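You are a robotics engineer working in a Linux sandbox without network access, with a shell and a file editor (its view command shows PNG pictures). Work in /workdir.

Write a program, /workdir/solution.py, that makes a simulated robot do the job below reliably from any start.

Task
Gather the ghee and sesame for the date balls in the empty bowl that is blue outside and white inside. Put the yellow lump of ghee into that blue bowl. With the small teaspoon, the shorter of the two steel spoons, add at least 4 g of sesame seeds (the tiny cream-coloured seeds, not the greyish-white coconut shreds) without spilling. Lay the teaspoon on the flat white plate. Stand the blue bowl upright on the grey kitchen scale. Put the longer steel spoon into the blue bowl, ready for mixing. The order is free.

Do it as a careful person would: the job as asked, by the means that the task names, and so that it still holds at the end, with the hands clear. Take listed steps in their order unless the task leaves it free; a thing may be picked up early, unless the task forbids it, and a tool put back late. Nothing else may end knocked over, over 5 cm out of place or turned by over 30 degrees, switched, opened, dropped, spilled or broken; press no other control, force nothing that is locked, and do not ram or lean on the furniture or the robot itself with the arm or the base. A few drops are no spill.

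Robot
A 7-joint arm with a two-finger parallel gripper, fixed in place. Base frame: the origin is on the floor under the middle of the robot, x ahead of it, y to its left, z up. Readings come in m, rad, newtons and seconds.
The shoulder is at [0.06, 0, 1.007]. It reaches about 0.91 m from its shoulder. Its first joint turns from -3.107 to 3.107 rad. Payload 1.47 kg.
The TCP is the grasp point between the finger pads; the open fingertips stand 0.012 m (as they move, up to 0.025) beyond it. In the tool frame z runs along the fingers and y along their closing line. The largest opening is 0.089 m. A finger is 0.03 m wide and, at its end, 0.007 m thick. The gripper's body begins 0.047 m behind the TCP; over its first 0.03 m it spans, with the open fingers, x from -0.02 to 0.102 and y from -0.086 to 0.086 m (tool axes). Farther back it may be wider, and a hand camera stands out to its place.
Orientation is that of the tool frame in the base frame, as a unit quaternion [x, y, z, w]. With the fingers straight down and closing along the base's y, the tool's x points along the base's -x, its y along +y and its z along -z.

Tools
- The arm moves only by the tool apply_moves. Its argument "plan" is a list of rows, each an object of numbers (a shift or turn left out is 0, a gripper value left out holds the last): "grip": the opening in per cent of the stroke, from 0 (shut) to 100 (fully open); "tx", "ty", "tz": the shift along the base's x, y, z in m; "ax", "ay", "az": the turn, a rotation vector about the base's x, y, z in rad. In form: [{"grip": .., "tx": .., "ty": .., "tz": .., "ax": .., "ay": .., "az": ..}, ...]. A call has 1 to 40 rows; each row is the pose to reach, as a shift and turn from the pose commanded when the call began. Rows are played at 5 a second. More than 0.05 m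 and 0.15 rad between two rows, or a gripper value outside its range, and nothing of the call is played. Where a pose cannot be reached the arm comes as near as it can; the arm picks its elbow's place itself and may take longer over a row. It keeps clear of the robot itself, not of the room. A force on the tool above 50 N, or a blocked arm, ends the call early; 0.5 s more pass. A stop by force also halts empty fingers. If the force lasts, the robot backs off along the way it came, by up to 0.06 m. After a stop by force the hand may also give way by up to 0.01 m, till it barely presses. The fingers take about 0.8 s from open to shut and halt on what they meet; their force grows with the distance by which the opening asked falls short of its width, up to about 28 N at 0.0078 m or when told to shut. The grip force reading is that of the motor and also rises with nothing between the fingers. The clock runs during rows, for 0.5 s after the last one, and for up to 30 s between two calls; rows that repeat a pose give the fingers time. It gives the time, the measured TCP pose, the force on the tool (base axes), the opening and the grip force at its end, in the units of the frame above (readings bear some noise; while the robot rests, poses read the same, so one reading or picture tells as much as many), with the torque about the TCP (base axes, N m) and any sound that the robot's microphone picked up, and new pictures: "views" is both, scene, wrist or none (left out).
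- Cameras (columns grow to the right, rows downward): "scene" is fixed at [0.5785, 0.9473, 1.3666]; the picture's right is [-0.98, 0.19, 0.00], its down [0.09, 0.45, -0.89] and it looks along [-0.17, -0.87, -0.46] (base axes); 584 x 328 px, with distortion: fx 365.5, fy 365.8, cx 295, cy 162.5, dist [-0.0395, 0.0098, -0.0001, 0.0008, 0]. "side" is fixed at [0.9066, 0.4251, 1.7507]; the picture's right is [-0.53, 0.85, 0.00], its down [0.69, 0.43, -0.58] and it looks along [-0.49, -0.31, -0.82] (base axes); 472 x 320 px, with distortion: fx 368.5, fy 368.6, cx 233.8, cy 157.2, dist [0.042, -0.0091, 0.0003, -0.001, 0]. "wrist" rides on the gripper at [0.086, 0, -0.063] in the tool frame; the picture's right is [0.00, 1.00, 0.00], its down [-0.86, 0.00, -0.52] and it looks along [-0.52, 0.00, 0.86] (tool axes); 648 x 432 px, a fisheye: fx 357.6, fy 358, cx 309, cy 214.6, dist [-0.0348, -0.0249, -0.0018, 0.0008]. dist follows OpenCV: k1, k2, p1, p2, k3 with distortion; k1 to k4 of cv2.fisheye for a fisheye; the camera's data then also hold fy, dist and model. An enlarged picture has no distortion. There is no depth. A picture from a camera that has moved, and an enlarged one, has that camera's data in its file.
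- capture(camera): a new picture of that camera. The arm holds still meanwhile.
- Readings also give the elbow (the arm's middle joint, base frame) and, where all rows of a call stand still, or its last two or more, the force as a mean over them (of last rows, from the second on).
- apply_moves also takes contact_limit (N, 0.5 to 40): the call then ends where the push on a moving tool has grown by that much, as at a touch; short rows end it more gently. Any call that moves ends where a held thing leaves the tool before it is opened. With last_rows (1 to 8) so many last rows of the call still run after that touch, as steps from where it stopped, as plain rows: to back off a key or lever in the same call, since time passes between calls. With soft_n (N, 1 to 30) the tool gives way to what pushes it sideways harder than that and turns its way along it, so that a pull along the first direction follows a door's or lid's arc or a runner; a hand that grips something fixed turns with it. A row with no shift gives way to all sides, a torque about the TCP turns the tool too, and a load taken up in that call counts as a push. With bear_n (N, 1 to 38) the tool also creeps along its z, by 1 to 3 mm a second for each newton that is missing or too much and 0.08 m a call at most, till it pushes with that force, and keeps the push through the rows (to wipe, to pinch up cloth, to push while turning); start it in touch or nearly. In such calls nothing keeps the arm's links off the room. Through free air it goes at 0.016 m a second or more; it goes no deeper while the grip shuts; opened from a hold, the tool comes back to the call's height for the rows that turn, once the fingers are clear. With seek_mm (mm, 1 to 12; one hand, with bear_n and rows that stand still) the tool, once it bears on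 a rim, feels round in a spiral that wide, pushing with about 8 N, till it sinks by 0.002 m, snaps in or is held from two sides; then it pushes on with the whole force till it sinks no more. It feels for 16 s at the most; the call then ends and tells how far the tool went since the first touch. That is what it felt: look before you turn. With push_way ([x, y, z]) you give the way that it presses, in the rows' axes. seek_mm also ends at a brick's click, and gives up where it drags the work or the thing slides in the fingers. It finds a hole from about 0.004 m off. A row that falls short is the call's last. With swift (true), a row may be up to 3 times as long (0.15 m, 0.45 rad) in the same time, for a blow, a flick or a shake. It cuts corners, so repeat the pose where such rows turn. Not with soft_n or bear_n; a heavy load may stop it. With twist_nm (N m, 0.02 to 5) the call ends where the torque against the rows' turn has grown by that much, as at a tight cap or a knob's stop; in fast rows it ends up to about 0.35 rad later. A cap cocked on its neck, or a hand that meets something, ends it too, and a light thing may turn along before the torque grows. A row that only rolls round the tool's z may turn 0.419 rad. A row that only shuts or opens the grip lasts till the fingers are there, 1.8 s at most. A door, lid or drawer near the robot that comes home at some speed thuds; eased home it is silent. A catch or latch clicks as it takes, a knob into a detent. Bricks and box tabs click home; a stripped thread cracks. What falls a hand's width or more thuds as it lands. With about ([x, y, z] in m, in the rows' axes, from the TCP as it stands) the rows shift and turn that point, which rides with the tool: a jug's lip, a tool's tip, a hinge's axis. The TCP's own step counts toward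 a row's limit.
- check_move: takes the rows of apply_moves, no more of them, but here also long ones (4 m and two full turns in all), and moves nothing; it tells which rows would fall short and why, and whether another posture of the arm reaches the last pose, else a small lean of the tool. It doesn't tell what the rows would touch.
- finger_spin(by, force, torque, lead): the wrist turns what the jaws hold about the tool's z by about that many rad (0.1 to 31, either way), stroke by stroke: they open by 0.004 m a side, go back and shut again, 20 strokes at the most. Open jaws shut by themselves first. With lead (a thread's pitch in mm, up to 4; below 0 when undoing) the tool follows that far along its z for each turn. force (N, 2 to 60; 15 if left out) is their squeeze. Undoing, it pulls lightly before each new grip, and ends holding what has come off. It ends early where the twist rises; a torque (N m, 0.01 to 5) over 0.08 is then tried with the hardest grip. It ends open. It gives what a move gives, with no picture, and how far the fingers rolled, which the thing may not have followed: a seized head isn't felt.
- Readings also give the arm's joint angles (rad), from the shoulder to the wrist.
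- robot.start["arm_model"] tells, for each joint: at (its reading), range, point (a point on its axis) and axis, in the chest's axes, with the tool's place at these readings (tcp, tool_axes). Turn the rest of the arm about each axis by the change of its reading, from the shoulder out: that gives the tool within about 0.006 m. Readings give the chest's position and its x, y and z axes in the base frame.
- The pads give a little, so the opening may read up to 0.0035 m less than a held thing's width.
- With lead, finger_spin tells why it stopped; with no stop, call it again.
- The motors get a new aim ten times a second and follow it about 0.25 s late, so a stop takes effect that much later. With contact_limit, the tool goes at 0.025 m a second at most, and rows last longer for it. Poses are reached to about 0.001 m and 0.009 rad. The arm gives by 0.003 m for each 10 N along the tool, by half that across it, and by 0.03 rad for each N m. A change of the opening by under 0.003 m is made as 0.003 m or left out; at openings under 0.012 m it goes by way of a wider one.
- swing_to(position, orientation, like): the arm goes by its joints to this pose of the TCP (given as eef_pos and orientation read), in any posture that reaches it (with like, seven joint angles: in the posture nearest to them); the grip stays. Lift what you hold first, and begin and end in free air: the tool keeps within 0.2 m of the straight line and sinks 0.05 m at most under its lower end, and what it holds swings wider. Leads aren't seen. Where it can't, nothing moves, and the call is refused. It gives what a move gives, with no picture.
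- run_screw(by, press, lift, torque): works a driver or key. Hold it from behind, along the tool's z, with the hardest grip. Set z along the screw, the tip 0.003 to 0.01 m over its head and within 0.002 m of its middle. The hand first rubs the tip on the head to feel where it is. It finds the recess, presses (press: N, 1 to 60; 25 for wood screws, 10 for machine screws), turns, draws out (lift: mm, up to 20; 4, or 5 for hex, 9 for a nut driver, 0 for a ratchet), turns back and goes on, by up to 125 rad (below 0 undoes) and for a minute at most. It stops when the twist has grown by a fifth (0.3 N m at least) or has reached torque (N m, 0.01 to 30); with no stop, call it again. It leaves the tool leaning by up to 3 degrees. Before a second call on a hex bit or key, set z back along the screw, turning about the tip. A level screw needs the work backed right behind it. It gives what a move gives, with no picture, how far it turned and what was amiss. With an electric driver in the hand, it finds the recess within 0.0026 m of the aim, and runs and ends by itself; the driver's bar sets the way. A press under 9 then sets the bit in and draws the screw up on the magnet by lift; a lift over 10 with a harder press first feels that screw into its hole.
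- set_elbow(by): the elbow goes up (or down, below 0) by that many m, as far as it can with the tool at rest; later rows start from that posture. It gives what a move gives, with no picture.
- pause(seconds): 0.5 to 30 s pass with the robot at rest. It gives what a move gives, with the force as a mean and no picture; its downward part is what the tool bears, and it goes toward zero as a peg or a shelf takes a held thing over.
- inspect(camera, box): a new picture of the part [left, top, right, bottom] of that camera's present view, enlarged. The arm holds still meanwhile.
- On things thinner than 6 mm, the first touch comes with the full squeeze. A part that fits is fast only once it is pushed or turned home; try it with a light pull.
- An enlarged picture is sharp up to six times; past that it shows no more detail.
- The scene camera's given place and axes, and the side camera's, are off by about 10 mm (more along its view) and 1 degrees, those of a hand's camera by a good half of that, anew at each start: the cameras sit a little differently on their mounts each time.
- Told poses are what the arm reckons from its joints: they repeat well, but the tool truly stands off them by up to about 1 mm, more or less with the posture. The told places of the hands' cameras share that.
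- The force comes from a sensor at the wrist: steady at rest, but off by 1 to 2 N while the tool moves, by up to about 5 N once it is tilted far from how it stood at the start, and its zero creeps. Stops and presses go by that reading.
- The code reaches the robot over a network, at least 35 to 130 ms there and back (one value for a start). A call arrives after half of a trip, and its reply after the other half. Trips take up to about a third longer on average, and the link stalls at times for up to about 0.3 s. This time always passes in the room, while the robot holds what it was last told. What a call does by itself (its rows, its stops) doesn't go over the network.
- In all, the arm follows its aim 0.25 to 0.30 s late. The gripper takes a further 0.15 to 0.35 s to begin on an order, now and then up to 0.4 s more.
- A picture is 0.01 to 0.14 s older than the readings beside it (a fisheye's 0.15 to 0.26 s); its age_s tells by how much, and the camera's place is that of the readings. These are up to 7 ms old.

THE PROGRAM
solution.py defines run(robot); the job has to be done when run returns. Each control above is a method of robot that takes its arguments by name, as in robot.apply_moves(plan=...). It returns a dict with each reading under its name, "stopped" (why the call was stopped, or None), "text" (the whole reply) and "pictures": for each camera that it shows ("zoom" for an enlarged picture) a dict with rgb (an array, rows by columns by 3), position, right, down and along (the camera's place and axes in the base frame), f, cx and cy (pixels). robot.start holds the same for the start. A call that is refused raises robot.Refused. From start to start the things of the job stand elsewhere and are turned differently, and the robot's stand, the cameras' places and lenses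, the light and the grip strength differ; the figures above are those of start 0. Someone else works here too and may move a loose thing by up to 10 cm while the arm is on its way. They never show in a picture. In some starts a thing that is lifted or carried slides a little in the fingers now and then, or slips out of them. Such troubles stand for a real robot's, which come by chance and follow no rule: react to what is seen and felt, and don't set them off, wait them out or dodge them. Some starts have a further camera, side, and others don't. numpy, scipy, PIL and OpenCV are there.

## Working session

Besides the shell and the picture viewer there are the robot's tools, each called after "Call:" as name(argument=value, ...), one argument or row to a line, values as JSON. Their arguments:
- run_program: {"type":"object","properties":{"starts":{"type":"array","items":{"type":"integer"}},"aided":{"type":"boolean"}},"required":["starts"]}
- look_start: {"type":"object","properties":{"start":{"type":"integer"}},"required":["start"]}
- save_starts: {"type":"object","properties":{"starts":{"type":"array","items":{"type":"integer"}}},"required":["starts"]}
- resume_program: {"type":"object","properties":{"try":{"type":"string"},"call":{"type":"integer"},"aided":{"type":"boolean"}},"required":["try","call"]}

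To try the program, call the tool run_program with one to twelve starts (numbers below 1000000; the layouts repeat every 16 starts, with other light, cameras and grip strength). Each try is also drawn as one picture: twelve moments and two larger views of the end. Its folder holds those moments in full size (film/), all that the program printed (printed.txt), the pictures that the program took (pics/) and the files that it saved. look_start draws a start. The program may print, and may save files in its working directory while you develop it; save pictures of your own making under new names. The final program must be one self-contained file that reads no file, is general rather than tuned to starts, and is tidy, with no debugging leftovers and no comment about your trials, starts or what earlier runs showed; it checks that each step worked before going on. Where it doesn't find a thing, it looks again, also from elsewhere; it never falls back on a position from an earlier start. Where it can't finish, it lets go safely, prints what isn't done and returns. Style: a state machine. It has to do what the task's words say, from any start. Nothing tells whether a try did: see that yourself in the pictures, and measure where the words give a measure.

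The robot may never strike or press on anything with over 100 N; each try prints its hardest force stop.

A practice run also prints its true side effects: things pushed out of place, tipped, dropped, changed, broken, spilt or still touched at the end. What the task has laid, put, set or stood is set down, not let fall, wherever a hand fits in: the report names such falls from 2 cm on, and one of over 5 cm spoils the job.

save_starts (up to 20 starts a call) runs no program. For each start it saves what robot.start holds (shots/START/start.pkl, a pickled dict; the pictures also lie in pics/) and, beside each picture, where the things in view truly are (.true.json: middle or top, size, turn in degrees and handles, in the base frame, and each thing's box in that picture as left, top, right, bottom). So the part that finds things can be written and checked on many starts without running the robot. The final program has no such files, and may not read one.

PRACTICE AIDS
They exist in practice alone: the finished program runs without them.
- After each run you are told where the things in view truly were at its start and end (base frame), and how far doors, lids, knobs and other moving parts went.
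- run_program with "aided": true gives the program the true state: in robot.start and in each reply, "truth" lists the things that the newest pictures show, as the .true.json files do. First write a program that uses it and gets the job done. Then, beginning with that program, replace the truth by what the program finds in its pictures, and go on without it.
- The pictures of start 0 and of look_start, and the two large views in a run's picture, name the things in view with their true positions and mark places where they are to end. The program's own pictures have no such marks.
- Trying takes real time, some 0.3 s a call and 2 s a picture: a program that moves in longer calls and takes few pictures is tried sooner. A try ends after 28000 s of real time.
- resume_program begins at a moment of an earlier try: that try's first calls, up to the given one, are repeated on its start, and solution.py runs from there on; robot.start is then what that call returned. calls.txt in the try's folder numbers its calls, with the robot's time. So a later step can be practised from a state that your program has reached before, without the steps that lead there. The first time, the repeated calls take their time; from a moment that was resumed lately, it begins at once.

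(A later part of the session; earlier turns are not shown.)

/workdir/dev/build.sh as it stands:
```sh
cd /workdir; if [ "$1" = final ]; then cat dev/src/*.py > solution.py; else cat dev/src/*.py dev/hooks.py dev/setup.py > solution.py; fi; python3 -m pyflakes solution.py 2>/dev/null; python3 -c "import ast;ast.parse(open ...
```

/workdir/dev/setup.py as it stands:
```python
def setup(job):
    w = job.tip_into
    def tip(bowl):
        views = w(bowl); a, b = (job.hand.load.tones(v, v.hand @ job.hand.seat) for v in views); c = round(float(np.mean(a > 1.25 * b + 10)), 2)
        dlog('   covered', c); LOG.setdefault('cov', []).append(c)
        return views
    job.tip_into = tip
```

```bash
cd /workdir && grep -v "pic \|capture" runs/039_start6057/log.txt | sed -n 1,120p | cut -c1-210
```

```text
survey 128.7
   swing_to 0 t 130.3 p [0.325, 0.412, 1.22] F [-1.1, -0.1, -0.1] gap 0.0206 gf 0.1 q7 -0.002 q3 0.007 
   apply_moves 4 t 132.5 p [0.325, 0.412, 1.222] F [-0.7, -0.1, 0.1] gap 0.0889 gf 0.2 q7 0.0 q3 0.009 
   swing_to 0 t 135.1 p [0.47, 0.265, 1.222] F [-0.3, -0.1, -0.3] gap 0.0889 gf 0.0 q7 -1.468 q3 -0.106 
   apply_moves 4 t 136.6 p [0.469, 0.264, 1.221] F [-0.6, 0.0, 0.3] gap 0.0889 gf 0.1 q7 -1.477 q3 -0.108 
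   swing_to 0 t 138.1 p [0.516, 0.202, 1.09] F [-0.4, -0.4, 0.1] gap 0.0889 gf 0.0 q7 -1.876 q3 -0.014 
   apply_moves 5 t 139.8 p [0.516, 0.204, 1.021] F [-0.5, 0.2, 0.3] gap 0.0889 gf 0.1 q7 -1.951 q3 -0.003 
   apply_moves 4 t 141.4 p [0.516, 0.203, 1.09] F [-0.5, 0.0, 0.1] gap 0.0889 gf 0.1 q7 -1.868 q3 -0.003 
   swing_to 0 t 146.4 p [0.477, 0.274, 1.09] F [-0.3, 0.0, 0.2] gap 0.0889 gf 0.0 q7 1.883 q3 0.098 
   apply_moves 5 t 148.0 p [0.476, 0.273, 1.021] F [-0.3, 0.0, 0.4] gap 0.0889 gf 0.0 q7 1.967 q3 0.096 
   apply_moves 4 t 149.6 p [0.476, 0.272, 1.09] F [-0.3, -0.2, -0.4] gap 0.0889 gf 0.1 q7 1.883 q3 0.105 
   swing_to 0 t 151.6 p [0.512, 0.18, 1.22] F [-0.4, -0.1, 0.4] gap 0.0889 gf 0.0 q7 1.477 q3 0.031 
   apply_moves 4 t 153.9 p [0.513, 0.178, 1.222] F [-0.1, -0.2, -0.1] gap 0.0889 gf 0.0 q7 1.463 q3 0.03 
   swing_to 0 t 156.5 p [0.57, -0.027, 1.221] F [0.0, 0.5, 0.6] gap 0.0889 gf 0.2 q7 0.0 q3 -0.009 
   apply_moves 4 t 157.9 p [0.569, -0.026, 1.221] F [-0.2, 0.3, 0.1] gap 0.0889 gf 0.1 q7 0.003 q3 -0.007 
   sight plate (0.85, [0.318, 0.317, 0.9]) err [-0.0, -0.001, 0.0] yaw 0/-45.0 tilt 0/0
   sight plate (0.8, [0.318, 0.317, 0.9]) err [-0.0, -0.001, 0.0] yaw 0/-45.0 tilt 0/0
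   sight plate (0.88, [0.318, 0.317, 0.9]) err [0.0, -0.001, 0.0] yaw 0/-45.0 tilt 0/0
   sight plate (0.73, [0.382, 0.059, 0.9]) err [0.064, -0.259, 0.0] yaw 0/-45.0 tilt 0/0
   sight plate (0.84, [0.318, 0.316, 0.9]) err [-0.0, -0.002, 0.0] yaw 0/-45.0 tilt 0/0
   sight scale (0.76, [0.413, 0.583, 0.9]) 
   sight blue bowl (0.76, [0.411, 0.105, 0.9]) err [0.001, -0.001, 0.0] yaw 0/28.0 tilt 0/0
   sight blue bowl (0.73, [0.41, 0.105, 0.9]) err [-0.0, -0.001, 0.0] yaw 0/28.0 tilt 0/0
   sight blue bowl (0.79, [0.411, 0.105, 0.9]) err [0.001, -0.001, 0.0] yaw 0/28.0 tilt 0/0
   sight blue bowl (0.66, [0.41, 0.105, 0.9]) err [0.0, -0.001, 0.0] yaw 0/28.0 tilt 0/0
   sight ghee (np.float64(0.82), [0.425, 0.109, 0.909]) err [-0.002, 0.001, 0.002] yaw 0/None tilt 0/None
   sight ghee (np.float64(0.83), [0.426, 0.11, 0.909]) err [-0.001, 0.002, 0.002] yaw 0/None tilt 0/None
   sight ghee (np.float64(0.89), [0.427, 0.108, 0.909]) err [-0.0, -0.0, 0.002] yaw 0/None tilt 0/None
   sight ghee (np.float64(0.87), [0.427, 0.105, 0.909]) err [0.0, -0.003, 0.002] yaw 0/None tilt 0/None
   sight teaspoon (0.73, [0.584, 0.488, 0.9]) err [0.001, -0.001, 0.0] yaw -136/-138.0 tilt 0/13
   sight teaspoon (0.69, [0.584, 0.489, 0.9]) err [0.001, -0.0, 0.0] yaw -136/-138.0 tilt 0/13
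   sight long spoon (0.78, [0.676, 0.019, 0.9]) err [-0.001, -0.002, 0.0] yaw -75/-76.0 tilt 0/0
   sight long spoon (0.69, [0.677, 0.019, 0.9]) err [-0.0, -0.002, 0.0] yaw -75/-76.0 tilt 0/0
   swing_to 0 t 176.3 p [0.648, 0.199, 1.089] F [0.1, 0.0, 0.6] gap 0.0889 gf 0.1 q7 -0.005 q3 -0.023 
   apply_moves 4 t 177.8 p [0.648, 0.197, 1.062] F [0.0, 0.1, 0.3] gap 0.0889 gf 0.0 q7 -0.009 q3 -0.023 
   sight sesame (np.float32(1.12), [0.687, 0.211, 0.9]) err [-0.001, -0.002, 0.0] yaw 0/-45.0 tilt 0/0
take_ghee 177.8
take_teaspoon 177.8
   apply_moves 3 t 179.3 p [0.648, 0.197, 1.091] F [-0.5, 0.0, 0.1] gap 0.0889 gf 0.0 q7 -0.007 q3 -0.021 
   swing_to 0 t 181.3 p [0.574, 0.498, 1.09] F [-0.7, -0.1, -0.2] gap 0.0889 gf 0.0 q7 0.621 q3 -0.002 
   apply_moves 6 t 183.2 p [0.596, 0.518, 1.004] F [-0.5, 0.4, 0.3] gap 0.0889 gf 0.0 q7 0.665 q3 -0.007 
   sight teaspoon (0.71, [0.581, 0.489, 0.9]) err [-0.001, -0.002, -0.0] yaw -138/-138.0 tilt 14/13
   apply_moves 5 t 185.7 p [0.574, 0.497, 1.09] F [-0.3, -0.2, -0.2] gap 0.0889 gf 0.1 q7 0.632 q3 -0.002 
   swing_to 0 t 186.5 p [0.573, 0.498, 1.09] F [0.0, 0.2, -0.1] gap 0.0889 gf 0.1 q7 0.667 q3 -0.012 
   apply_moves 6 t 188.4 p [0.595, 0.518, 1.003] F [-0.3, 0.1, 0.4] gap 0.0 gf 21.9 q7 0.702 q3 -0.016 
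   apply_moves 4 t 189.8 p [0.602, 0.519, 0.986] F [-0.5, 0.2, 0.1] gap 0.0 gf 22.3 q7 0.703 q3 -0.017 
   apply_moves 16 t 193.5 p [0.625, 0.525, 0.931] F [-0.5, -0.2, 1.3] gap 0.0 gf 21.9 q7 0.7 q3 -0.023 stopped in row 16: the force on the tool changed by as much as was asked; the commanded po
   apply_moves 12 t 196.6 p [0.575, 0.524, 0.932] F [0.9, 0.3, 3.0] gap 0.0 gf 22.2 q7 0.796 q3 -0.035 
   apply_moves 7 t 198.6 p [0.552, 0.52, 0.986] F [-0.4, 0.3, -0.1] gap 0.0 gf 22.2 q7 0.796 q3 -0.028 
   apply_moves 5 t 200.4 p [0.552, 0.521, 1.089] F [-0.4, -0.1, -0.1] gap 0.0 gf 22.0 q7 0.71 q3 -0.017 
   swing_to 0 t 201.9 p [0.535, 0.465, 1.091] F [-0.4, -0.3, 0.6] gap 0.0 gf 22.6 q7 0.045 q3 0.002 
   apply_moves 6 t 203.8 p [0.556, 0.485, 1.004] F [-0.5, 0.4, 0.1] gap 0.0889 gf 0.2 q7 0.056 q3 0.005 
   sight teaspoon (0.72, [0.533, 0.486, 0.9]) err [-0.004, -0.003, 0.0] yaw -136/-136.0 tilt 0/0
   apply_moves 2 t 206.8 p [0.556, 0.485, 1.004] F [-0.3, 0.2, 0.0] gap 0.0217 gf 0.1 q7 0.056 q3 0.005 
   apply_moves 4 t 208.2 p [0.533, 0.486, 0.989] F [-0.2, 0.0, 0.4] gap 0.0217 gf 0.1 q7 0.044 q3 0.016 
   apply_moves 15 t 212.0 p [0.541, 0.492, 0.928] F [-0.6, -0.2, 1.1] gap 0.0217 gf 0.0 q7 0.042 q3 0.021 stopped in row 15: the force on the tool changed by as much as was asked; the commanded po
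   apply_moves 2 t 213.4 p [0.541, 0.492, 0.927] F [-0.4, -0.1, 0.2] gap 0.0073 gf 28.0 q7 0.042 q3 0.021 
   apply_moves 6 t 215.2 p [0.541, 0.493, 0.956] F [-0.8, 0.1, -0.1] gap 0.0073 gf 28.5 q7 0.044 q3 0.024 
   track True 0.76 moved [-0.004, 0.001, -0.001] [0.0, -0.028, -0.006] angles [-3.137, 0.182, 0.006] err [-0.0, -0.001, -0.001] yaw -137/-137.0 tilt 2/0
lay_teaspoon 215.2
   apply_moves 18 t 220.6 p [0.323, 0.314, 0.974] F [-0.4, -0.2, 0.1] gap 0.0073 gf 27.3 q7 1.707 q3 -0.017 
   track True 0.74 moved [-0.001, -0.0, -0.0] [-0.0, -0.055, -0.011] angles [-3.125, 0.237, 0.005] err [0.0, -0.0, -0.001] yaw 142/142.0 tilt 3/1
   sight plate (0.83, [0.317, 0.317, 0.9]) err [-0.001, -0.001, 0.0] yaw 0/-45.0 tilt 0/0
   apply_moves 4 t 222.8 p [0.319, 0.315, 0.964] F [-0.3, 0.1, 0.0] gap 0.0073 gf 28.1 q7 1.765 q3 0.012 
   apply_moves 15 t 226.2 p [0.319, 0.316, 0.934] F [-0.7, -0.1, 0.7] gap 0.0073 gf 27.7 q7 1.792 q3 0.023 stopped in row 13: the force on the tool changed by as much as was asked; the commanded po
   apply_moves 2 t 227.8 p [0.319, 0.316, 0.934] F [0.0, 0.5, 1.1] gap 0.0227 gf 0.0 q7 1.792 q3 0.023 
   apply_moves 7 t 229.9 p [0.308, 0.324, 0.992] F [-0.5, -0.1, 0.2] gap 0.0227 gf 0.0 q7 1.775 q3 0.054 
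   apply_moves 5 t 231.5 p [0.308, 0.324, 1.09] F [-0.3, 0.1, -0.4] gap 0.0227 gf 0.0 q7 1.712 q3 0.077 
   swing_to 0 t 234.3 p [0.26, 0.247, 1.121] F [0.0, 0.4, 0.1] gap 0.0227 gf 0.1 q7 -0.012 q3 0.012 
   apply_moves 4 t 236.5 p [0.26, 0.247, 1.121] F [-0.1, 0.3, 0.2] gap 0.0886 gf 0.2 q7 -0.012 q3 0.01 
   sight teaspoon (0.6, [0.318, 0.317, 0.905]) err [0.001, -0.001, -0.001] yaw 143/143.0 tilt 0/0
   sight plate (0.76, [0.318, 0.318, 0.9]) err [-0.0, -0.0, 0.0] yaw 0/-45.0 tilt 0/0
take_teaspoon 236.5
   swing_to 0 t 240.2 p [0.34, 0.302, 1.09] F [-0.1, 0.2, 0.5] gap 0.0886 gf 0.0 q7 -1.778 q3 -0.007 
   apply_moves 6 t 242.0 p [0.339, 0.302, 1.009] F [-0.3, 0.3, 0.2] gap 0.0886 gf 0.1 q7 -1.806 q3 0.002 
   sight teaspoon (0.69, [0.317, 0.317, 0.905]) err [0.0, -0.001, -0.001] yaw 143/143.0 tilt 0/0
   apply_moves 2 t 244.9 p [0.339, 0.302, 1.009] F [-0.2, 0.0, 0.0] gap 0.0224 gf 0.1 q7 -1.806 q3 0.002 
   apply_moves 4 t 246.3 p [0.337, 0.303, 0.994] F [-0.1, 0.0, 0.0] gap 0.0224 gf 0.0 q7 -1.81 q3 0.005 
   apply_moves 16 t 250.2 p [0.329, 0.308, 0.933] F [-0.6, -0.1, 1.2] gap 0.0224 gf 0.3 q7 -1.813 q3 0.028 stopped in row 16: the force on the tool changed by as much as was asked; the commanded po
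   apply_moves 2 t 251.9 p [0.329, 0.308, 0.933] F [-0.3, 0.2, 0.7] gap 0.0077 gf 27.9 q7 -1.813 q3 0.028 
   apply_moves 6 t 253.7 p [0.329, 0.308, 0.961] F [-0.3, 0.3, 0.2] gap 0.0077 gf 27.9 q7 -1.801 q3 0.028 
   track True 0.7 moved [-0.0, 0.0, 0.002] [-0.0, -0.002, -0.002] angles [0.004, 0.144, -0.002] err [0.001, -0.0, 0.0] yaw 143/142.0 tilt 0/1
scoop 253.7
   apply_moves 22 t 259.8 p [0.69, 0.15, 0.99] F [-0.3, 0.3, -0.3] gap 0.0077 gf 28.0 q7 -1.599 q3 -0.234 
   track True 0.59 moved [-0.0, 0.0, -0.0] [0.0, 0.013, -0.012] angles [0.016, 0.157, -0.002] err [-0.001, -0.001, 0.001] yaw 92/93.0 tilt 6/5
   sight sesame (2.0, [0.688, 0.212, 0.9]) err [-0.0, -0.001, 0.0] yaw 0/-45.0 tilt 0/0
   apply_moves 13 t 263.8 p [0.686, 0.141, 1.014] F [-0.2, 0.0, 0.0] gap 0.0077 gf 27.9 q7 -1.311 q3 -0.475 
   apply_moves 23 t 269.1 p [0.689, 0.153, 0.981] F [-0.7, 0.0, -0.2] gap 0.0077 gf 28.2 q7 -1.543 q3 -0.258 
   apply_moves 5 t 270.7 p [0.688, 0.152, 0.997] F [-0.5, 0.1, -0.3] gap 0.0077 gf 28.3 q7 -1.471 q3 -0.29 
   apply_moves 6 t 272.5 p [0.692, 0.148, 0.994] F [-0.2, 0.0, 0.2] gap 0.0077 gf 28.0 q7 -1.538 q3 -0.211 
   apply_moves 7 t 274.6 p [0.688, 0.148, 0.993] F [-0.5, 0.4, -0.1] gap 0.0077 gf 28.1 q7 -1.613 q3 -0.291 
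   apply_moves 6 t 276.4 p [0.691, 0.147, 0.994] F [-0.4, -0.1, -0.1] gap 0.0077 gf 27.8 q7 -1.651 q3 -0.246 
pour 276.4
   apply_moves 31 t 283.3 p [0.404, 0.034, 1.014] F [-0.2, 0.2, 0.1] gap 0.0077 gf 27.8 q7 -1.679 q3 -0.293 
   sight blue bowl (0.75, [0.411, 0.106, 0.9]) err [0.001, -0.0, 0.0] yaw 0/28.0 tilt 0/0
   apply_moves 19 t 287.9 p [0.397, 0.085, 1.046] F [-0.1, 0.0, -0.2] gap 0.0077 gf 27.9 q7 -0.784 q3 0.503 
   apply_moves 13 t 291.1 p [0.406, 0.034, 1.013] F [-0.7, -0.1, 0.1] gap 0.0077 gf 27.9 q7 -1.677 q3 -0.284 
   track True 0.55 moved [0.0, 0.0, 0.0] [0.0, -0.009, -0.004] angles [0.019, 0.148, -0.002] err [0.0, -0.001, 0.0] yaw 94/94.0 tilt 8/6
scoop 291.1
   apply_moves 24 t 297.4 p [0.701, 0.152, 0.99] F [-0.4, -0.1, 0.1] gap 0.0077 gf 27.1 q7 -1.644 q3 -0.304 
   track True 0.47 moved [-0.0, 0.001, -0.001] [0.0, 0.002, -0.002] angles [0.021, 0.15, -0.002] err [-0.0, -0.001, 0.0] yaw 94/94.0 tilt 6/5
   sight sesame (2.0, [0.688, 0.212, 0.9]) err [-0.0, -0.001, 0.0] yaw 0/-45.0 tilt 0/0
   apply_moves 12 t 301.3 p [0.698, 0.142, 1.014] F [-0.4, 0.0, -0.1] gap 0.0077 gf 27.7 q7 -1.351 q3 -0.518 
   apply_moves 23 t 306.5 p [0.701, 0.154, 0.982] F [-0.6, 0.2, 0.0] gap 0.0077 gf 27.7 q7 -1.574 q3 -0.353 
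   apply_moves 5 t 308.1 p [0.701, 0.153, 0.999] F [-0.4, 0.1, 0.0] gap 0.0077 gf 28.3 q7 -1.501 q3 -0.387 
   apply_moves 6 t 310.0 p [0.704, 0.149, 0.994] F [-0.2, -0.1, 0.0] gap 0.0077 gf 28.0 q7 -1.55 q3 -0.288 
   apply_moves 7 t 312.0 p [0.699, 0.148, 0.994] F [-0.1, 0.1, 0.3] gap 0.0077 gf 28.1 q7 -1.63 q3 -0.333 
   apply_moves 6 t 313.8 p [0.703, 0.147, 0.995] F [-0.4, 0.4, -0.2] gap 0.0077 gf 28.1 q7 -1.66 q3 -0.279 
pour 313.8
   apply_moves 32 t 320.9 p [0.406, 0.035, 1.014] F [-0.3, 0.0, 0.2] gap 0.0077 gf 27.9 q7 -1.644 q3 -0.351 
   sight blue bowl (0.75, [0.411, 0.106, 0.9]) err [0.001, -0.0, 0.0] yaw 0/28.0 tilt 0/0
   apply_moves 19 t 325.5 p [0.397, 0.085, 1.046] F [-0.2, 0.3, -0.2] gap 0.0077 gf 27.9 q7 -0.777 q3 0.412 
   apply_moves 13 t 328.7 p [0.406, 0.034, 1.014] F [-0.6, 0.2, 0.0] gap 0.0077 gf 28.0 q7 -1.653 q3 -0.344 
   track True 0.58 moved [-0.0, -0.0, 0.001] [-0.0, -0.002, -0.0] angles [0.021, 0.148, -0.002] err [-0.0, -0.001, 0.001] yaw 94/95.0 tilt 8/6
lay_teaspoon 328.7
   apply_moves 29 t 336.1 p [0.307, 0.326, 0.972] F [-0.5, -0.2, -0.1] gap 0.0077 gf 27.4 q7 1.346 q3 1.129 
   track True 0.66 moved [0.001, -0.001, 0.0] [-0.0, -0.004, 0.001] angles [0.02, 0.144, -0.002] err [-0.001, 0.0, 0.001] yaw -41/-40.0 tilt 0/2
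   sight plate (0.86, [0.317, 0.318, 0.9]) err [-0.001, -0.0, 0.0] yaw 0/-45.0 tilt 0/0
   apply_moves 4 t 338.4 p [0.306, 0.328, 0.962] F [-0.6, 0.2, -0.2] gap 0.0077 gf 27.7 q7 1.349 q3 1.145 
   apply_moves 15 t 341.8 p [0.306, 0.328, 0.933] F [-0.9, 0.3, 1.3] gap 0.0077 gf 27.7 q7 1.365 q3 1.216 stopped in row 13: the force on the tool changed by as much as was asked; the commanded po
```

View /workdir/runs/039_start6057/film.png

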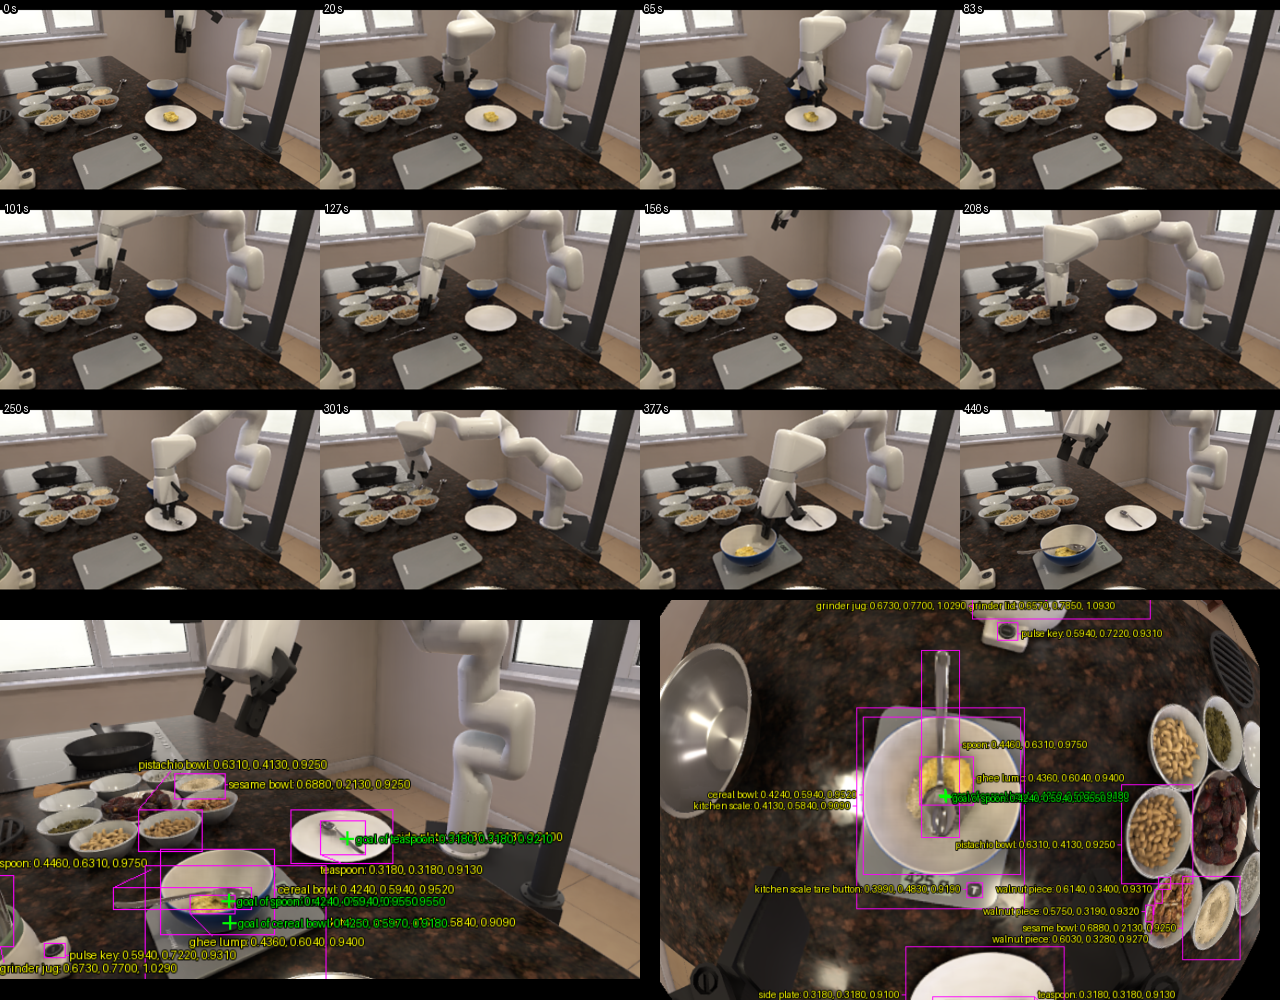

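```bash
cd /workdir && cp -r dev/src dev/src_v9 && bash dev/build.sh final && wc -l solution.py && grep -n "pickle\|open(\|dlog" solution.py; cat dev/t_end.py
```

```text
1827 solution.py
import sys,glob,json,cv2,numpy as np
cols=[]
for d in sorted(sum((glob.glob('/workdir/runs/%s*'%a) for a in sys.argv[1:]),[])):
    F=sorted(glob.glob(d+'/pics/*_wrist.png')); J=[json.load(open(f[:-3]+'json')) for f in F]; end=np.array(J[-1]['position'])
    near=[i for i,j in enumerate(J) if i>12 and j['along'][2]<-.98 and np.linalg.norm(np.array(j['position'])-end)<.075]
    ims=[]
    for i in (near[0],near[-3],near[-1]):
        im=cv2.imread(F[i])[70:375,190:430]
        im=cv2.resize(im,None,fx=.85,fy=.85,interpolation=cv2.INTER_AREA); cv2.putText(im,d.split('/')[-1]+' '+F[i][-13:-10],(2,12),0,.45,(0,255,255),1); ims.append(im)
    cols.append(np.vstack(ims))
cv2.imwrite('/workdir/v/m.jpg',np.hstack(cols),[1,90])
```

Call:
run_program(
  starts=[10000,11009,12018,13027,14036,15045],
)

```text
start 10000: the program ran to its end; ended at 374 s after 173 calls; force stops 0; side effects: none; picture: runs/040_start10000/film.png
truly, at the start (base frame, m): ghee lump middle [0.319, 0.248, 0.919]; cereal bowl middle [0.461, 0.067, 0.934], turned 84.0 degrees; teaspoon middle [0.549, 0.397, 0.907], turned -139.0 degrees; sesame bowl middle [0.688, 0.143, 0.925], turned -45.0 degrees; side plate middle [0.318, 0.248, 0.91], turned -45.0 degrees; kitchen scale pan top [0.425, 0.526, 0.918], turned -41.0 degrees; spoon middle [0.622, -0.14, 0.909], turned -145.0 degrees; walnut half middle [0.597, 0.201, 0.93], turned -54.0 degrees; walnut piece middle [0.579, 0.232, 0.929], turned -42.0 degrees; walnut half middle [0.596, 0.219, 0.933], turned -46.0 degrees; walnut piece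 middle [0.575, 0.248, 0.932], turned -19.0 degrees; walnut piece middle [0.617, 0.192, 0.927], turned -21.0 degrees
truly, at the end (base frame, m): ghee lump middle [0.436, 0.539, 0.94]; cereal bowl middle [0.425, 0.527, 0.952], turned 131.0 degrees; teaspoon middle [0.318, 0.248, 0.913], turned -49.0 degrees; sesame bowl middle [0.688, 0.143, 0.925], turned -45.0 degrees; side plate middle [0.318, 0.248, 0.91], turned -45.0 degrees; kitchen scale pan top [0.425, 0.526, 0.918], turned -41.0 degrees; spoon middle [0.449, 0.563, 0.976], turned -126.0 degrees; kitchen scale middle [0.413, 0.513, 0.909], turned -41.0 degrees; kitchen scale tare button middle [0.399, 0.412, 0.919], slid to -0.0 (shut 0.0, open 0.002); grinder lid middle [0.657, 0.714, 1.093], turned -45.0 degrees; pulse key middle [0.594, 0.651, 0.931], slid to -0.0 (shut 0.0, open 0.002); grinder jug middle [0.673, 0.699, 1.029], turned -45.0 degrees; pistachio bowl middle [0.631, 0.343, 0.925], turned -45.0 degrees; walnut piece middle [0.575, 0.248, 0.932], turned -19.0 degrees; walnut piece middle [0.614, 0.269, 0.931], turned -45.0 degrees; steel mixing bowl middle [0.205, 0.757, 0.95], turned -45.0 degrees
truly, parts that move: kitchen scale tare button slides from 0 (shut) to 2 (open) mm: -0 at the start, -0 to -0 on the way, -0 at the end; pulse key slides from 0 (shut) to 2 (open) mm: -0 at the start, -0 to -0 on the way, -0 at the end
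The job is done.

start 11009: the program ran to its end; ended at 341 s after 160 calls; force stops 0; side effects: none; picture: runs/040_start11009/film.png
truly, at the start (base frame, m): ghee lump middle [0.319, 0.318, 0.919]; cereal bowl middle [0.477, 0.097, 0.934], turned 140.0 degrees; teaspoon middle [0.522, 0.478, 0.907], turned -138.0 degrees; sesame bowl middle [0.688, 0.213, 0.925], turned -45.0 degrees; side plate middle [0.318, 0.318, 0.91], turned -45.0 degrees; kitchen scale pan top [0.425, 0.597, 0.918], turned -41.0 degrees; spoon middle [0.723, -0.074, 0.909], turned 33.0 degrees; kitchen scale tare button middle [0.399, 0.483, 0.919], slid to -0.0 (shut 0.0, open 0.002)
truly, at the end (base frame, m): ghee lump middle [0.435, 0.609, 0.94]; cereal bowl middle [0.424, 0.596, 0.952], turned -173.0 degrees; teaspoon middle [0.318, 0.319, 0.913], turned -41.0 degrees; sesame bowl middle [0.688, 0.213, 0.925], turned -45.0 degrees; side plate middle [0.318, 0.318, 0.91], turned -45.0 degrees; kitchen scale pan top [0.425, 0.597, 0.918], turned -41.0 degrees; spoon middle [0.446, 0.634, 0.975], turned -122.0 degrees; kitchen scale middle [0.413, 0.584, 0.909], turned -41.0 degrees; kitchen scale tare button middle [0.399, 0.483, 0.919], slid to -0.0 (shut 0.0, open 0.002); grinder lid middle [0.657, 0.785, 1.093], turned -45.0 degrees; pulse key middle [0.594, 0.722, 0.931], slid to -0.0 (shut 0.0, open 0.002); grinder jug middle [0.673, 0.77, 1.029], turned -45.0 degrees; pistachio bowl middle [0.631, 0.413, 0.925], turned -45.0 degrees; walnut piece middle [0.575, 0.319, 0.932], turned -19.0 degrees; walnut piece middle [0.614, 0.34, 0.931], turned -45.0 degrees; walnut piece middle [0.603, 0.328, 0.927], turned -46.0 degrees
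truly, parts that move: kitchen scale tare button slides from 0 (shut) to 2 (open) mm: -0 at the start, -0 to -0 on the way, -0 at the end; pulse key slides from 0 (shut) to 2 (open) mm: -0 at the start, -0 to -0 on the way, -0 at the end; hob minus key slides from 0 (shut) to 2 (open) mm: -0 at the start, -0 to -0 on the way, -0 at the end; hob power key slides from 0 (shut) to 2 (open) mm: -0 at the start, -0 to -0 on the way, -0 at the end
The job is done.

start 12018: the program ran to its end; ended at 374 s after 172 calls; force stops 0; side effects: none; picture: runs/040_start12018/film.png
truly, at the start (base frame, m): ghee lump middle [0.319, 0.318, 0.919]; cereal bowl middle [0.407, 0.13, 0.934], turned -127.0 degrees; teaspoon middle [0.502, 0.484, 0.907], turned -124.0 degrees; sesame bowl middle [0.688, 0.213, 0.925], turned -45.0 degrees; side plate middle [0.318, 0.318, 0.91], turned -45.0 degrees; kitchen scale pan top [0.425, 0.597, 0.918], turned -41.0 degrees; spoon middle [0.549, -0.012, 0.909], turned -128.0 degrees; walnut piece middle [0.578, 0.276, 0.93], turned -34.0 degrees; walnut half middle [0.597, 0.271, 0.93], turned -54.0 degrees; walnut half middle [0.596, 0.29, 0.933], turned -46.0 degrees; walnut piece middle [0.579, 0.303, 0.929], turned -42.0 degrees; walnut half middle [0.62, 0.281, 0.932], turned -54.0 degrees; walnut piece middle [0.575, 0.319, 0.932], turned -19.0 degrees; walnut piece middle [0.646, 0.28, 0.935], turned -64.0 degrees; walnut bowl middle [0.611, 0.3, 0.925], turned -45.0 degrees; walnut piece middle [0.641, 0.288, 0.935], turned -31.0 degrees
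truly, at the end (base frame, m): ghee lump middle [0.435, 0.608, 0.94]; cereal bowl middle [0.423, 0.596, 0.952], turned -91.0 degrees; teaspoon middle [0.317, 0.318, 0.913], turned -41.0 degrees; sesame bowl middle [0.688, 0.213, 0.925], turned -45.0 degrees; side plate middle [0.318, 0.318, 0.91], turned -45.0 degrees; kitchen scale pan top [0.425, 0.597, 0.918], turned -41.0 degrees; spoon middle [0.447, 0.633, 0.975], turned -123.0 degrees; kitchen scale middle [0.413, 0.584, 0.909], turned -41.0 degrees; kitchen scale tare button middle [0.399, 0.483, 0.919], slid to -0.0 (shut 0.0, open 0.002); grinder lid middle [0.657, 0.785, 1.093], turned -45.0 degrees; pulse key middle [0.594, 0.722, 0.931], slid to -0.0 (shut 0.0, open 0.002); pistachio bowl middle [0.631, 0.413, 0.925], turned -45.0 degrees; grinder jug middle [0.673, 0.77, 1.029], turned -45.0 degrees; walnut piece middle [0.575, 0.319, 0.932], turned -19.0 degrees; walnut piece middle [0.599, 0.337, 0.928], turned 1.0 degrees; walnut piece middle [0.614, 0.34, 0.931], turned -45.0 degrees
truly, parts that move: kitchen scale tare button slides from 0 (shut) to 2 (open) mm: -0 at the start, -0 to -0 on the way, -0 at the end; pulse key slides from 0 (shut) to 2 (open) mm: -0 at the start, -0 to -0 on the way, -0 at the end
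The job is done.

start 13027: the program ran to its end; ended at 374 s after 172 calls; force stops 0; side effects: none; picture: runs/040_start13027/film.png
truly, at the start (base frame, m): ghee lump middle [0.284, 0.283, 0.919]; cereal bowl middle [0.416, 0.095, 0.934], turned 10.0 degrees; teaspoon middle [0.479, 0.457, 0.907], turned -143.0 degrees; sesame bowl middle [0.653, 0.178, 0.925], turned -45.0 degrees; side plate middle [0.283, 0.283, 0.91], turned -45.0 degrees; kitchen scale pan top [0.39, 0.562, 0.918], turned -41.0 degrees; spoon middle [0.64, -0.045, 0.909], turned -117.0 degrees; walnut half middle [0.562, 0.236, 0.93], turned -54.0 degrees; walnut half middle [0.561, 0.255, 0.933], turned -46.0 degrees; walnut piece middle [0.544, 0.267, 0.929], turned -42.0 degrees; walnut piece middle [0.582, 0.227, 0.927], turned -21.0 degrees; walnut half middle [0.585, 0.245, 0.932], turned -54.0 degrees; walnut piece middle [0.54, 0.284, 0.932], turned -19.0 degrees; walnut piece middle [0.557, 0.282, 0.927], turned -20.0 degrees; walnut bowl middle [0.576, 0.264, 0.925], turned -45.0 degrees; walnut piece middle [0.578, 0.27, 0.929], turned -52.0 degrees
truly, at the end (base frame, m): ghee lump middle [0.4, 0.574, 0.939]; cereal bowl middle [0.389, 0.562, 0.952], turned 56.0 degrees; teaspoon middle [0.284, 0.283, 0.913], turned 143.0 degrees; sesame bowl middle [0.653, 0.178, 0.925], turned -45.0 degrees; side plate middle [0.283, 0.283, 0.91], turned -45.0 degrees; kitchen scale pan top [0.39, 0.562, 0.918], turned -41.0 degrees; spoon middle [0.411, 0.599, 0.975], turned -121.0 degrees; kitchen scale middle [0.378, 0.548, 0.909], turned -41.0 degrees; kitchen scale tare button middle [0.363, 0.447, 0.919], slid to -0.0 (shut 0.0, open 0.002);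 grinder lid middle [0.622, 0.75, 1.093], turned -45.0 degrees; pulse key middle [0.559, 0.687, 0.931], slid to -0.0 (shut 0.0, open 0.002); grinder jug middle [0.637, 0.734, 1.029], turned -45.0 degrees; pistachio bowl middle [0.596, 0.378, 0.925], turned -45.0 degrees; walnut piece middle [0.54, 0.284, 0.932], turned -19.0 degrees; walnut piece middle [0.579, 0.304, 0.931], turned -45.0 degrees; walnut piece middle [0.568, 0.292, 0.927], turned -46.0 degrees
truly, parts that move: kitchen scale tare button slides from 0 (shut) to 2 (open) mm: -0 at the start, -0 to -0 on the way, -0 at the end; pulse key slides from 0 (shut) to 2 (open) mm: -0 at the start, -0 to -0 on the way, -0 at the end
The job is done.

start 14036: the program ran to its end; ended at 343 s after 166 calls; force stops 0; side effects: none; picture: runs/040_start14036/film.png
truly, at the start (base frame, m): ghee lump middle [0.284, 0.354, 0.919]; cereal bowl middle [0.445, 0.154, 0.934], turned 151.0 degrees; teaspoon middle [0.493, 0.512, 0.907], turned 52.0 degrees; sesame bowl middle [0.653, 0.249, 0.925], turned -45.0 degrees; side plate middle [0.283, 0.354, 0.91], turned -45.0 degrees; kitchen scale pan top [0.39, 0.632, 0.918], turned -41.0 degrees; spoon middle [0.592, 0.017, 0.909], turned 148.0 degrees; walnut piece middle [0.544, 0.338, 0.929], turned -42.0 degrees; walnut piece middle [0.539, 0.354, 0.932], turned -19.0 degrees; walnut half middle [0.562, 0.307, 0.93], turned -54.0 degrees; walnut half middle [0.561, 0.325, 0.933], turned -46.0 degrees; walnut piece middle [0.557, 0.353, 0.927], turned -20.0 degrees; walnut piece middle [0.582, 0.298, 0.927], turned -21.0 degrees; walnut half middle [0.585, 0.316, 0.932], turned -54.0 degrees; walnut piece middle [0.578, 0.341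, 0.929], turned -52.0 degrees; kitchen scale tare button middle [0.363, 0.518, 0.919], slid to -0.0 (shut 0.0, open 0.002)
truly, at the end (base frame, m): ghee lump middle [0.4, 0.644, 0.94]; cereal bowl middle [0.389, 0.63, 0.952], turned -168.0 degrees; teaspoon middle [0.283, 0.353, 0.913], turned 150.0 degrees; sesame bowl middle [0.653, 0.249, 0.925], turned -45.0 degrees; side plate middle [0.283, 0.354, 0.91], turned -45.0 degrees; kitchen scale pan top [0.39, 0.632, 0.918], turned -41.0 degrees; spoon middle [0.409, 0.669, 0.975], turned -119.0 degrees; kitchen scale middle [0.378, 0.619, 0.909], turned -41.0 degrees; kitchen scale tare button middle [0.363, 0.518, 0.919], slid to -0.0 (shut 0.0, open 0.002); grinder lid middle [0.622, 0.821, 1.093], turned -45.0 degrees; pulse key middle [0.559, 0.758, 0.931], slid to -0.0 (shut 0.0, open 0.002); grinder jug middle [0.637, 0.805, 1.029], turned -45.0 degrees; pistachio bowl middle [0.596, 0.449, 0.925], turned -45.0 degrees; walnut piece middle [0.539, 0.354, 0.932], turned -19.0 degrees; walnut piece middle [0.579, 0.375, 0.931], turned -45.0 degrees; walnut piece middle [0.568, 0.363, 0.927], turned -46.0 degrees
truly, parts that move: kitchen scale tare button slides from 0 (shut) to 2 (open) mm: -0 at the start, -0 to -0 on the way, -0 at the end; pulse key slides from 0 (shut) to 2 (open) mm: -0 at the start, -0 to -0 on the way, -0 at the end
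Trouble in take_long_spoon: the fingers missed the long spoon
The job is done.

start 15045: the program ran to its end; ended at 339 s after 153 calls; force stops 0; side effects: none; picture: runs/040_start15045/film.png
truly, at the start (base frame, m): ghee lump middle [0.284, 0.354, 0.919]; cereal bowl middle [0.384, 0.147, 0.934], turned -115.0 degrees; teaspoon middle [0.496, 0.512, 0.907], turned 32.0 degrees; sesame bowl middle [0.653, 0.249, 0.925], turned -45.0 degrees; side plate middle [0.283, 0.354, 0.91], turned -45.0 degrees; kitchen scale pan top [0.39, 0.632, 0.918], turned -41.0 degrees; spoon middle [0.728, 0.008, 0.909], turned 147.0 degrees; kitchen scale tare button middle [0.363, 0.518, 0.919], slid to -0.0 (shut 0.0, open 0.002); walnut piece middle [0.539, 0.354, 0.932], turned -19.0 degrees; walnut piece middle [0.544, 0.338, 0.929], turned -42.0 degrees; walnut half middle [0.561, 0.325, 0.933], turned -46.0 degrees; walnut half middle [0.562, 0.307, 0.93], turned -54.0 degrees; walnut piece middle [0.557, 0.353, 0.927], turned -20.0 degrees; walnut piece middle [0.578, 0.341, 0.929], turned -52.0 degrees; walnut half middle [0.585, 0.316, 0.932], turned -54.0 degrees; walnut bowl middle [0.576, 0.335, 0.925], turned -45.0 degrees
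truly, at the end (base frame, m): ghee lump middle [0.401, 0.644, 0.94]; cereal bowl middle [0.389, 0.631, 0.952], turned -78.0 degrees; teaspoon middle [0.283, 0.354, 0.913], turned 149.0 degrees; sesame bowl middle [0.653, 0.249, 0.925], turned -45.0 degrees; side plate middle [0.283, 0.354, 0.91], turned -45.0 degrees; kitchen scale pan top [0.39, 0.632, 0.918], turned -41.0 degrees; spoon middle [0.409, 0.67, 0.975], turned -118.0 degrees; kitchen scale middle [0.378, 0.619, 0.909], turned -41.0 degrees; kitchen scale tare button middle [0.363, 0.518, 0.919], slid to -0.0 (shut 0.0, open 0.002); grinder lid middle [0.622, 0.821, 1.093], turned -45.0 degrees; pulse key middle [0.559, 0.758, 0.931], slid to -0.0 (shut 0.0, open 0.002); grinder jug middle [0.637, 0.805, 1.029], turned -45.0 degrees; pistachio bowl middle [0.596, 0.449, 0.925], turned -45.0 degrees; walnut piece middle [0.539, 0.354, 0.932], turned -19.0 degrees; walnut piece middle [0.579, 0.375, 0.931], turned -45.0 degrees; walnut piece middle [0.568, 0.363, 0.927], turned -46.0 degrees
truly, parts that move: kitchen scale tare button slides from 0 (shut) to 2 (open) mm: -0 at the start, -0 to -0 on the way, -0 at the end; pulse key slides from 0 (shut) to 2 (open) mm: -0 at the start, -0 to -0 on the way, -0 at the end
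The job is done.
```

```bash
cd /workdir && python dev/t_end.py 040
```

```text
(no output)
```

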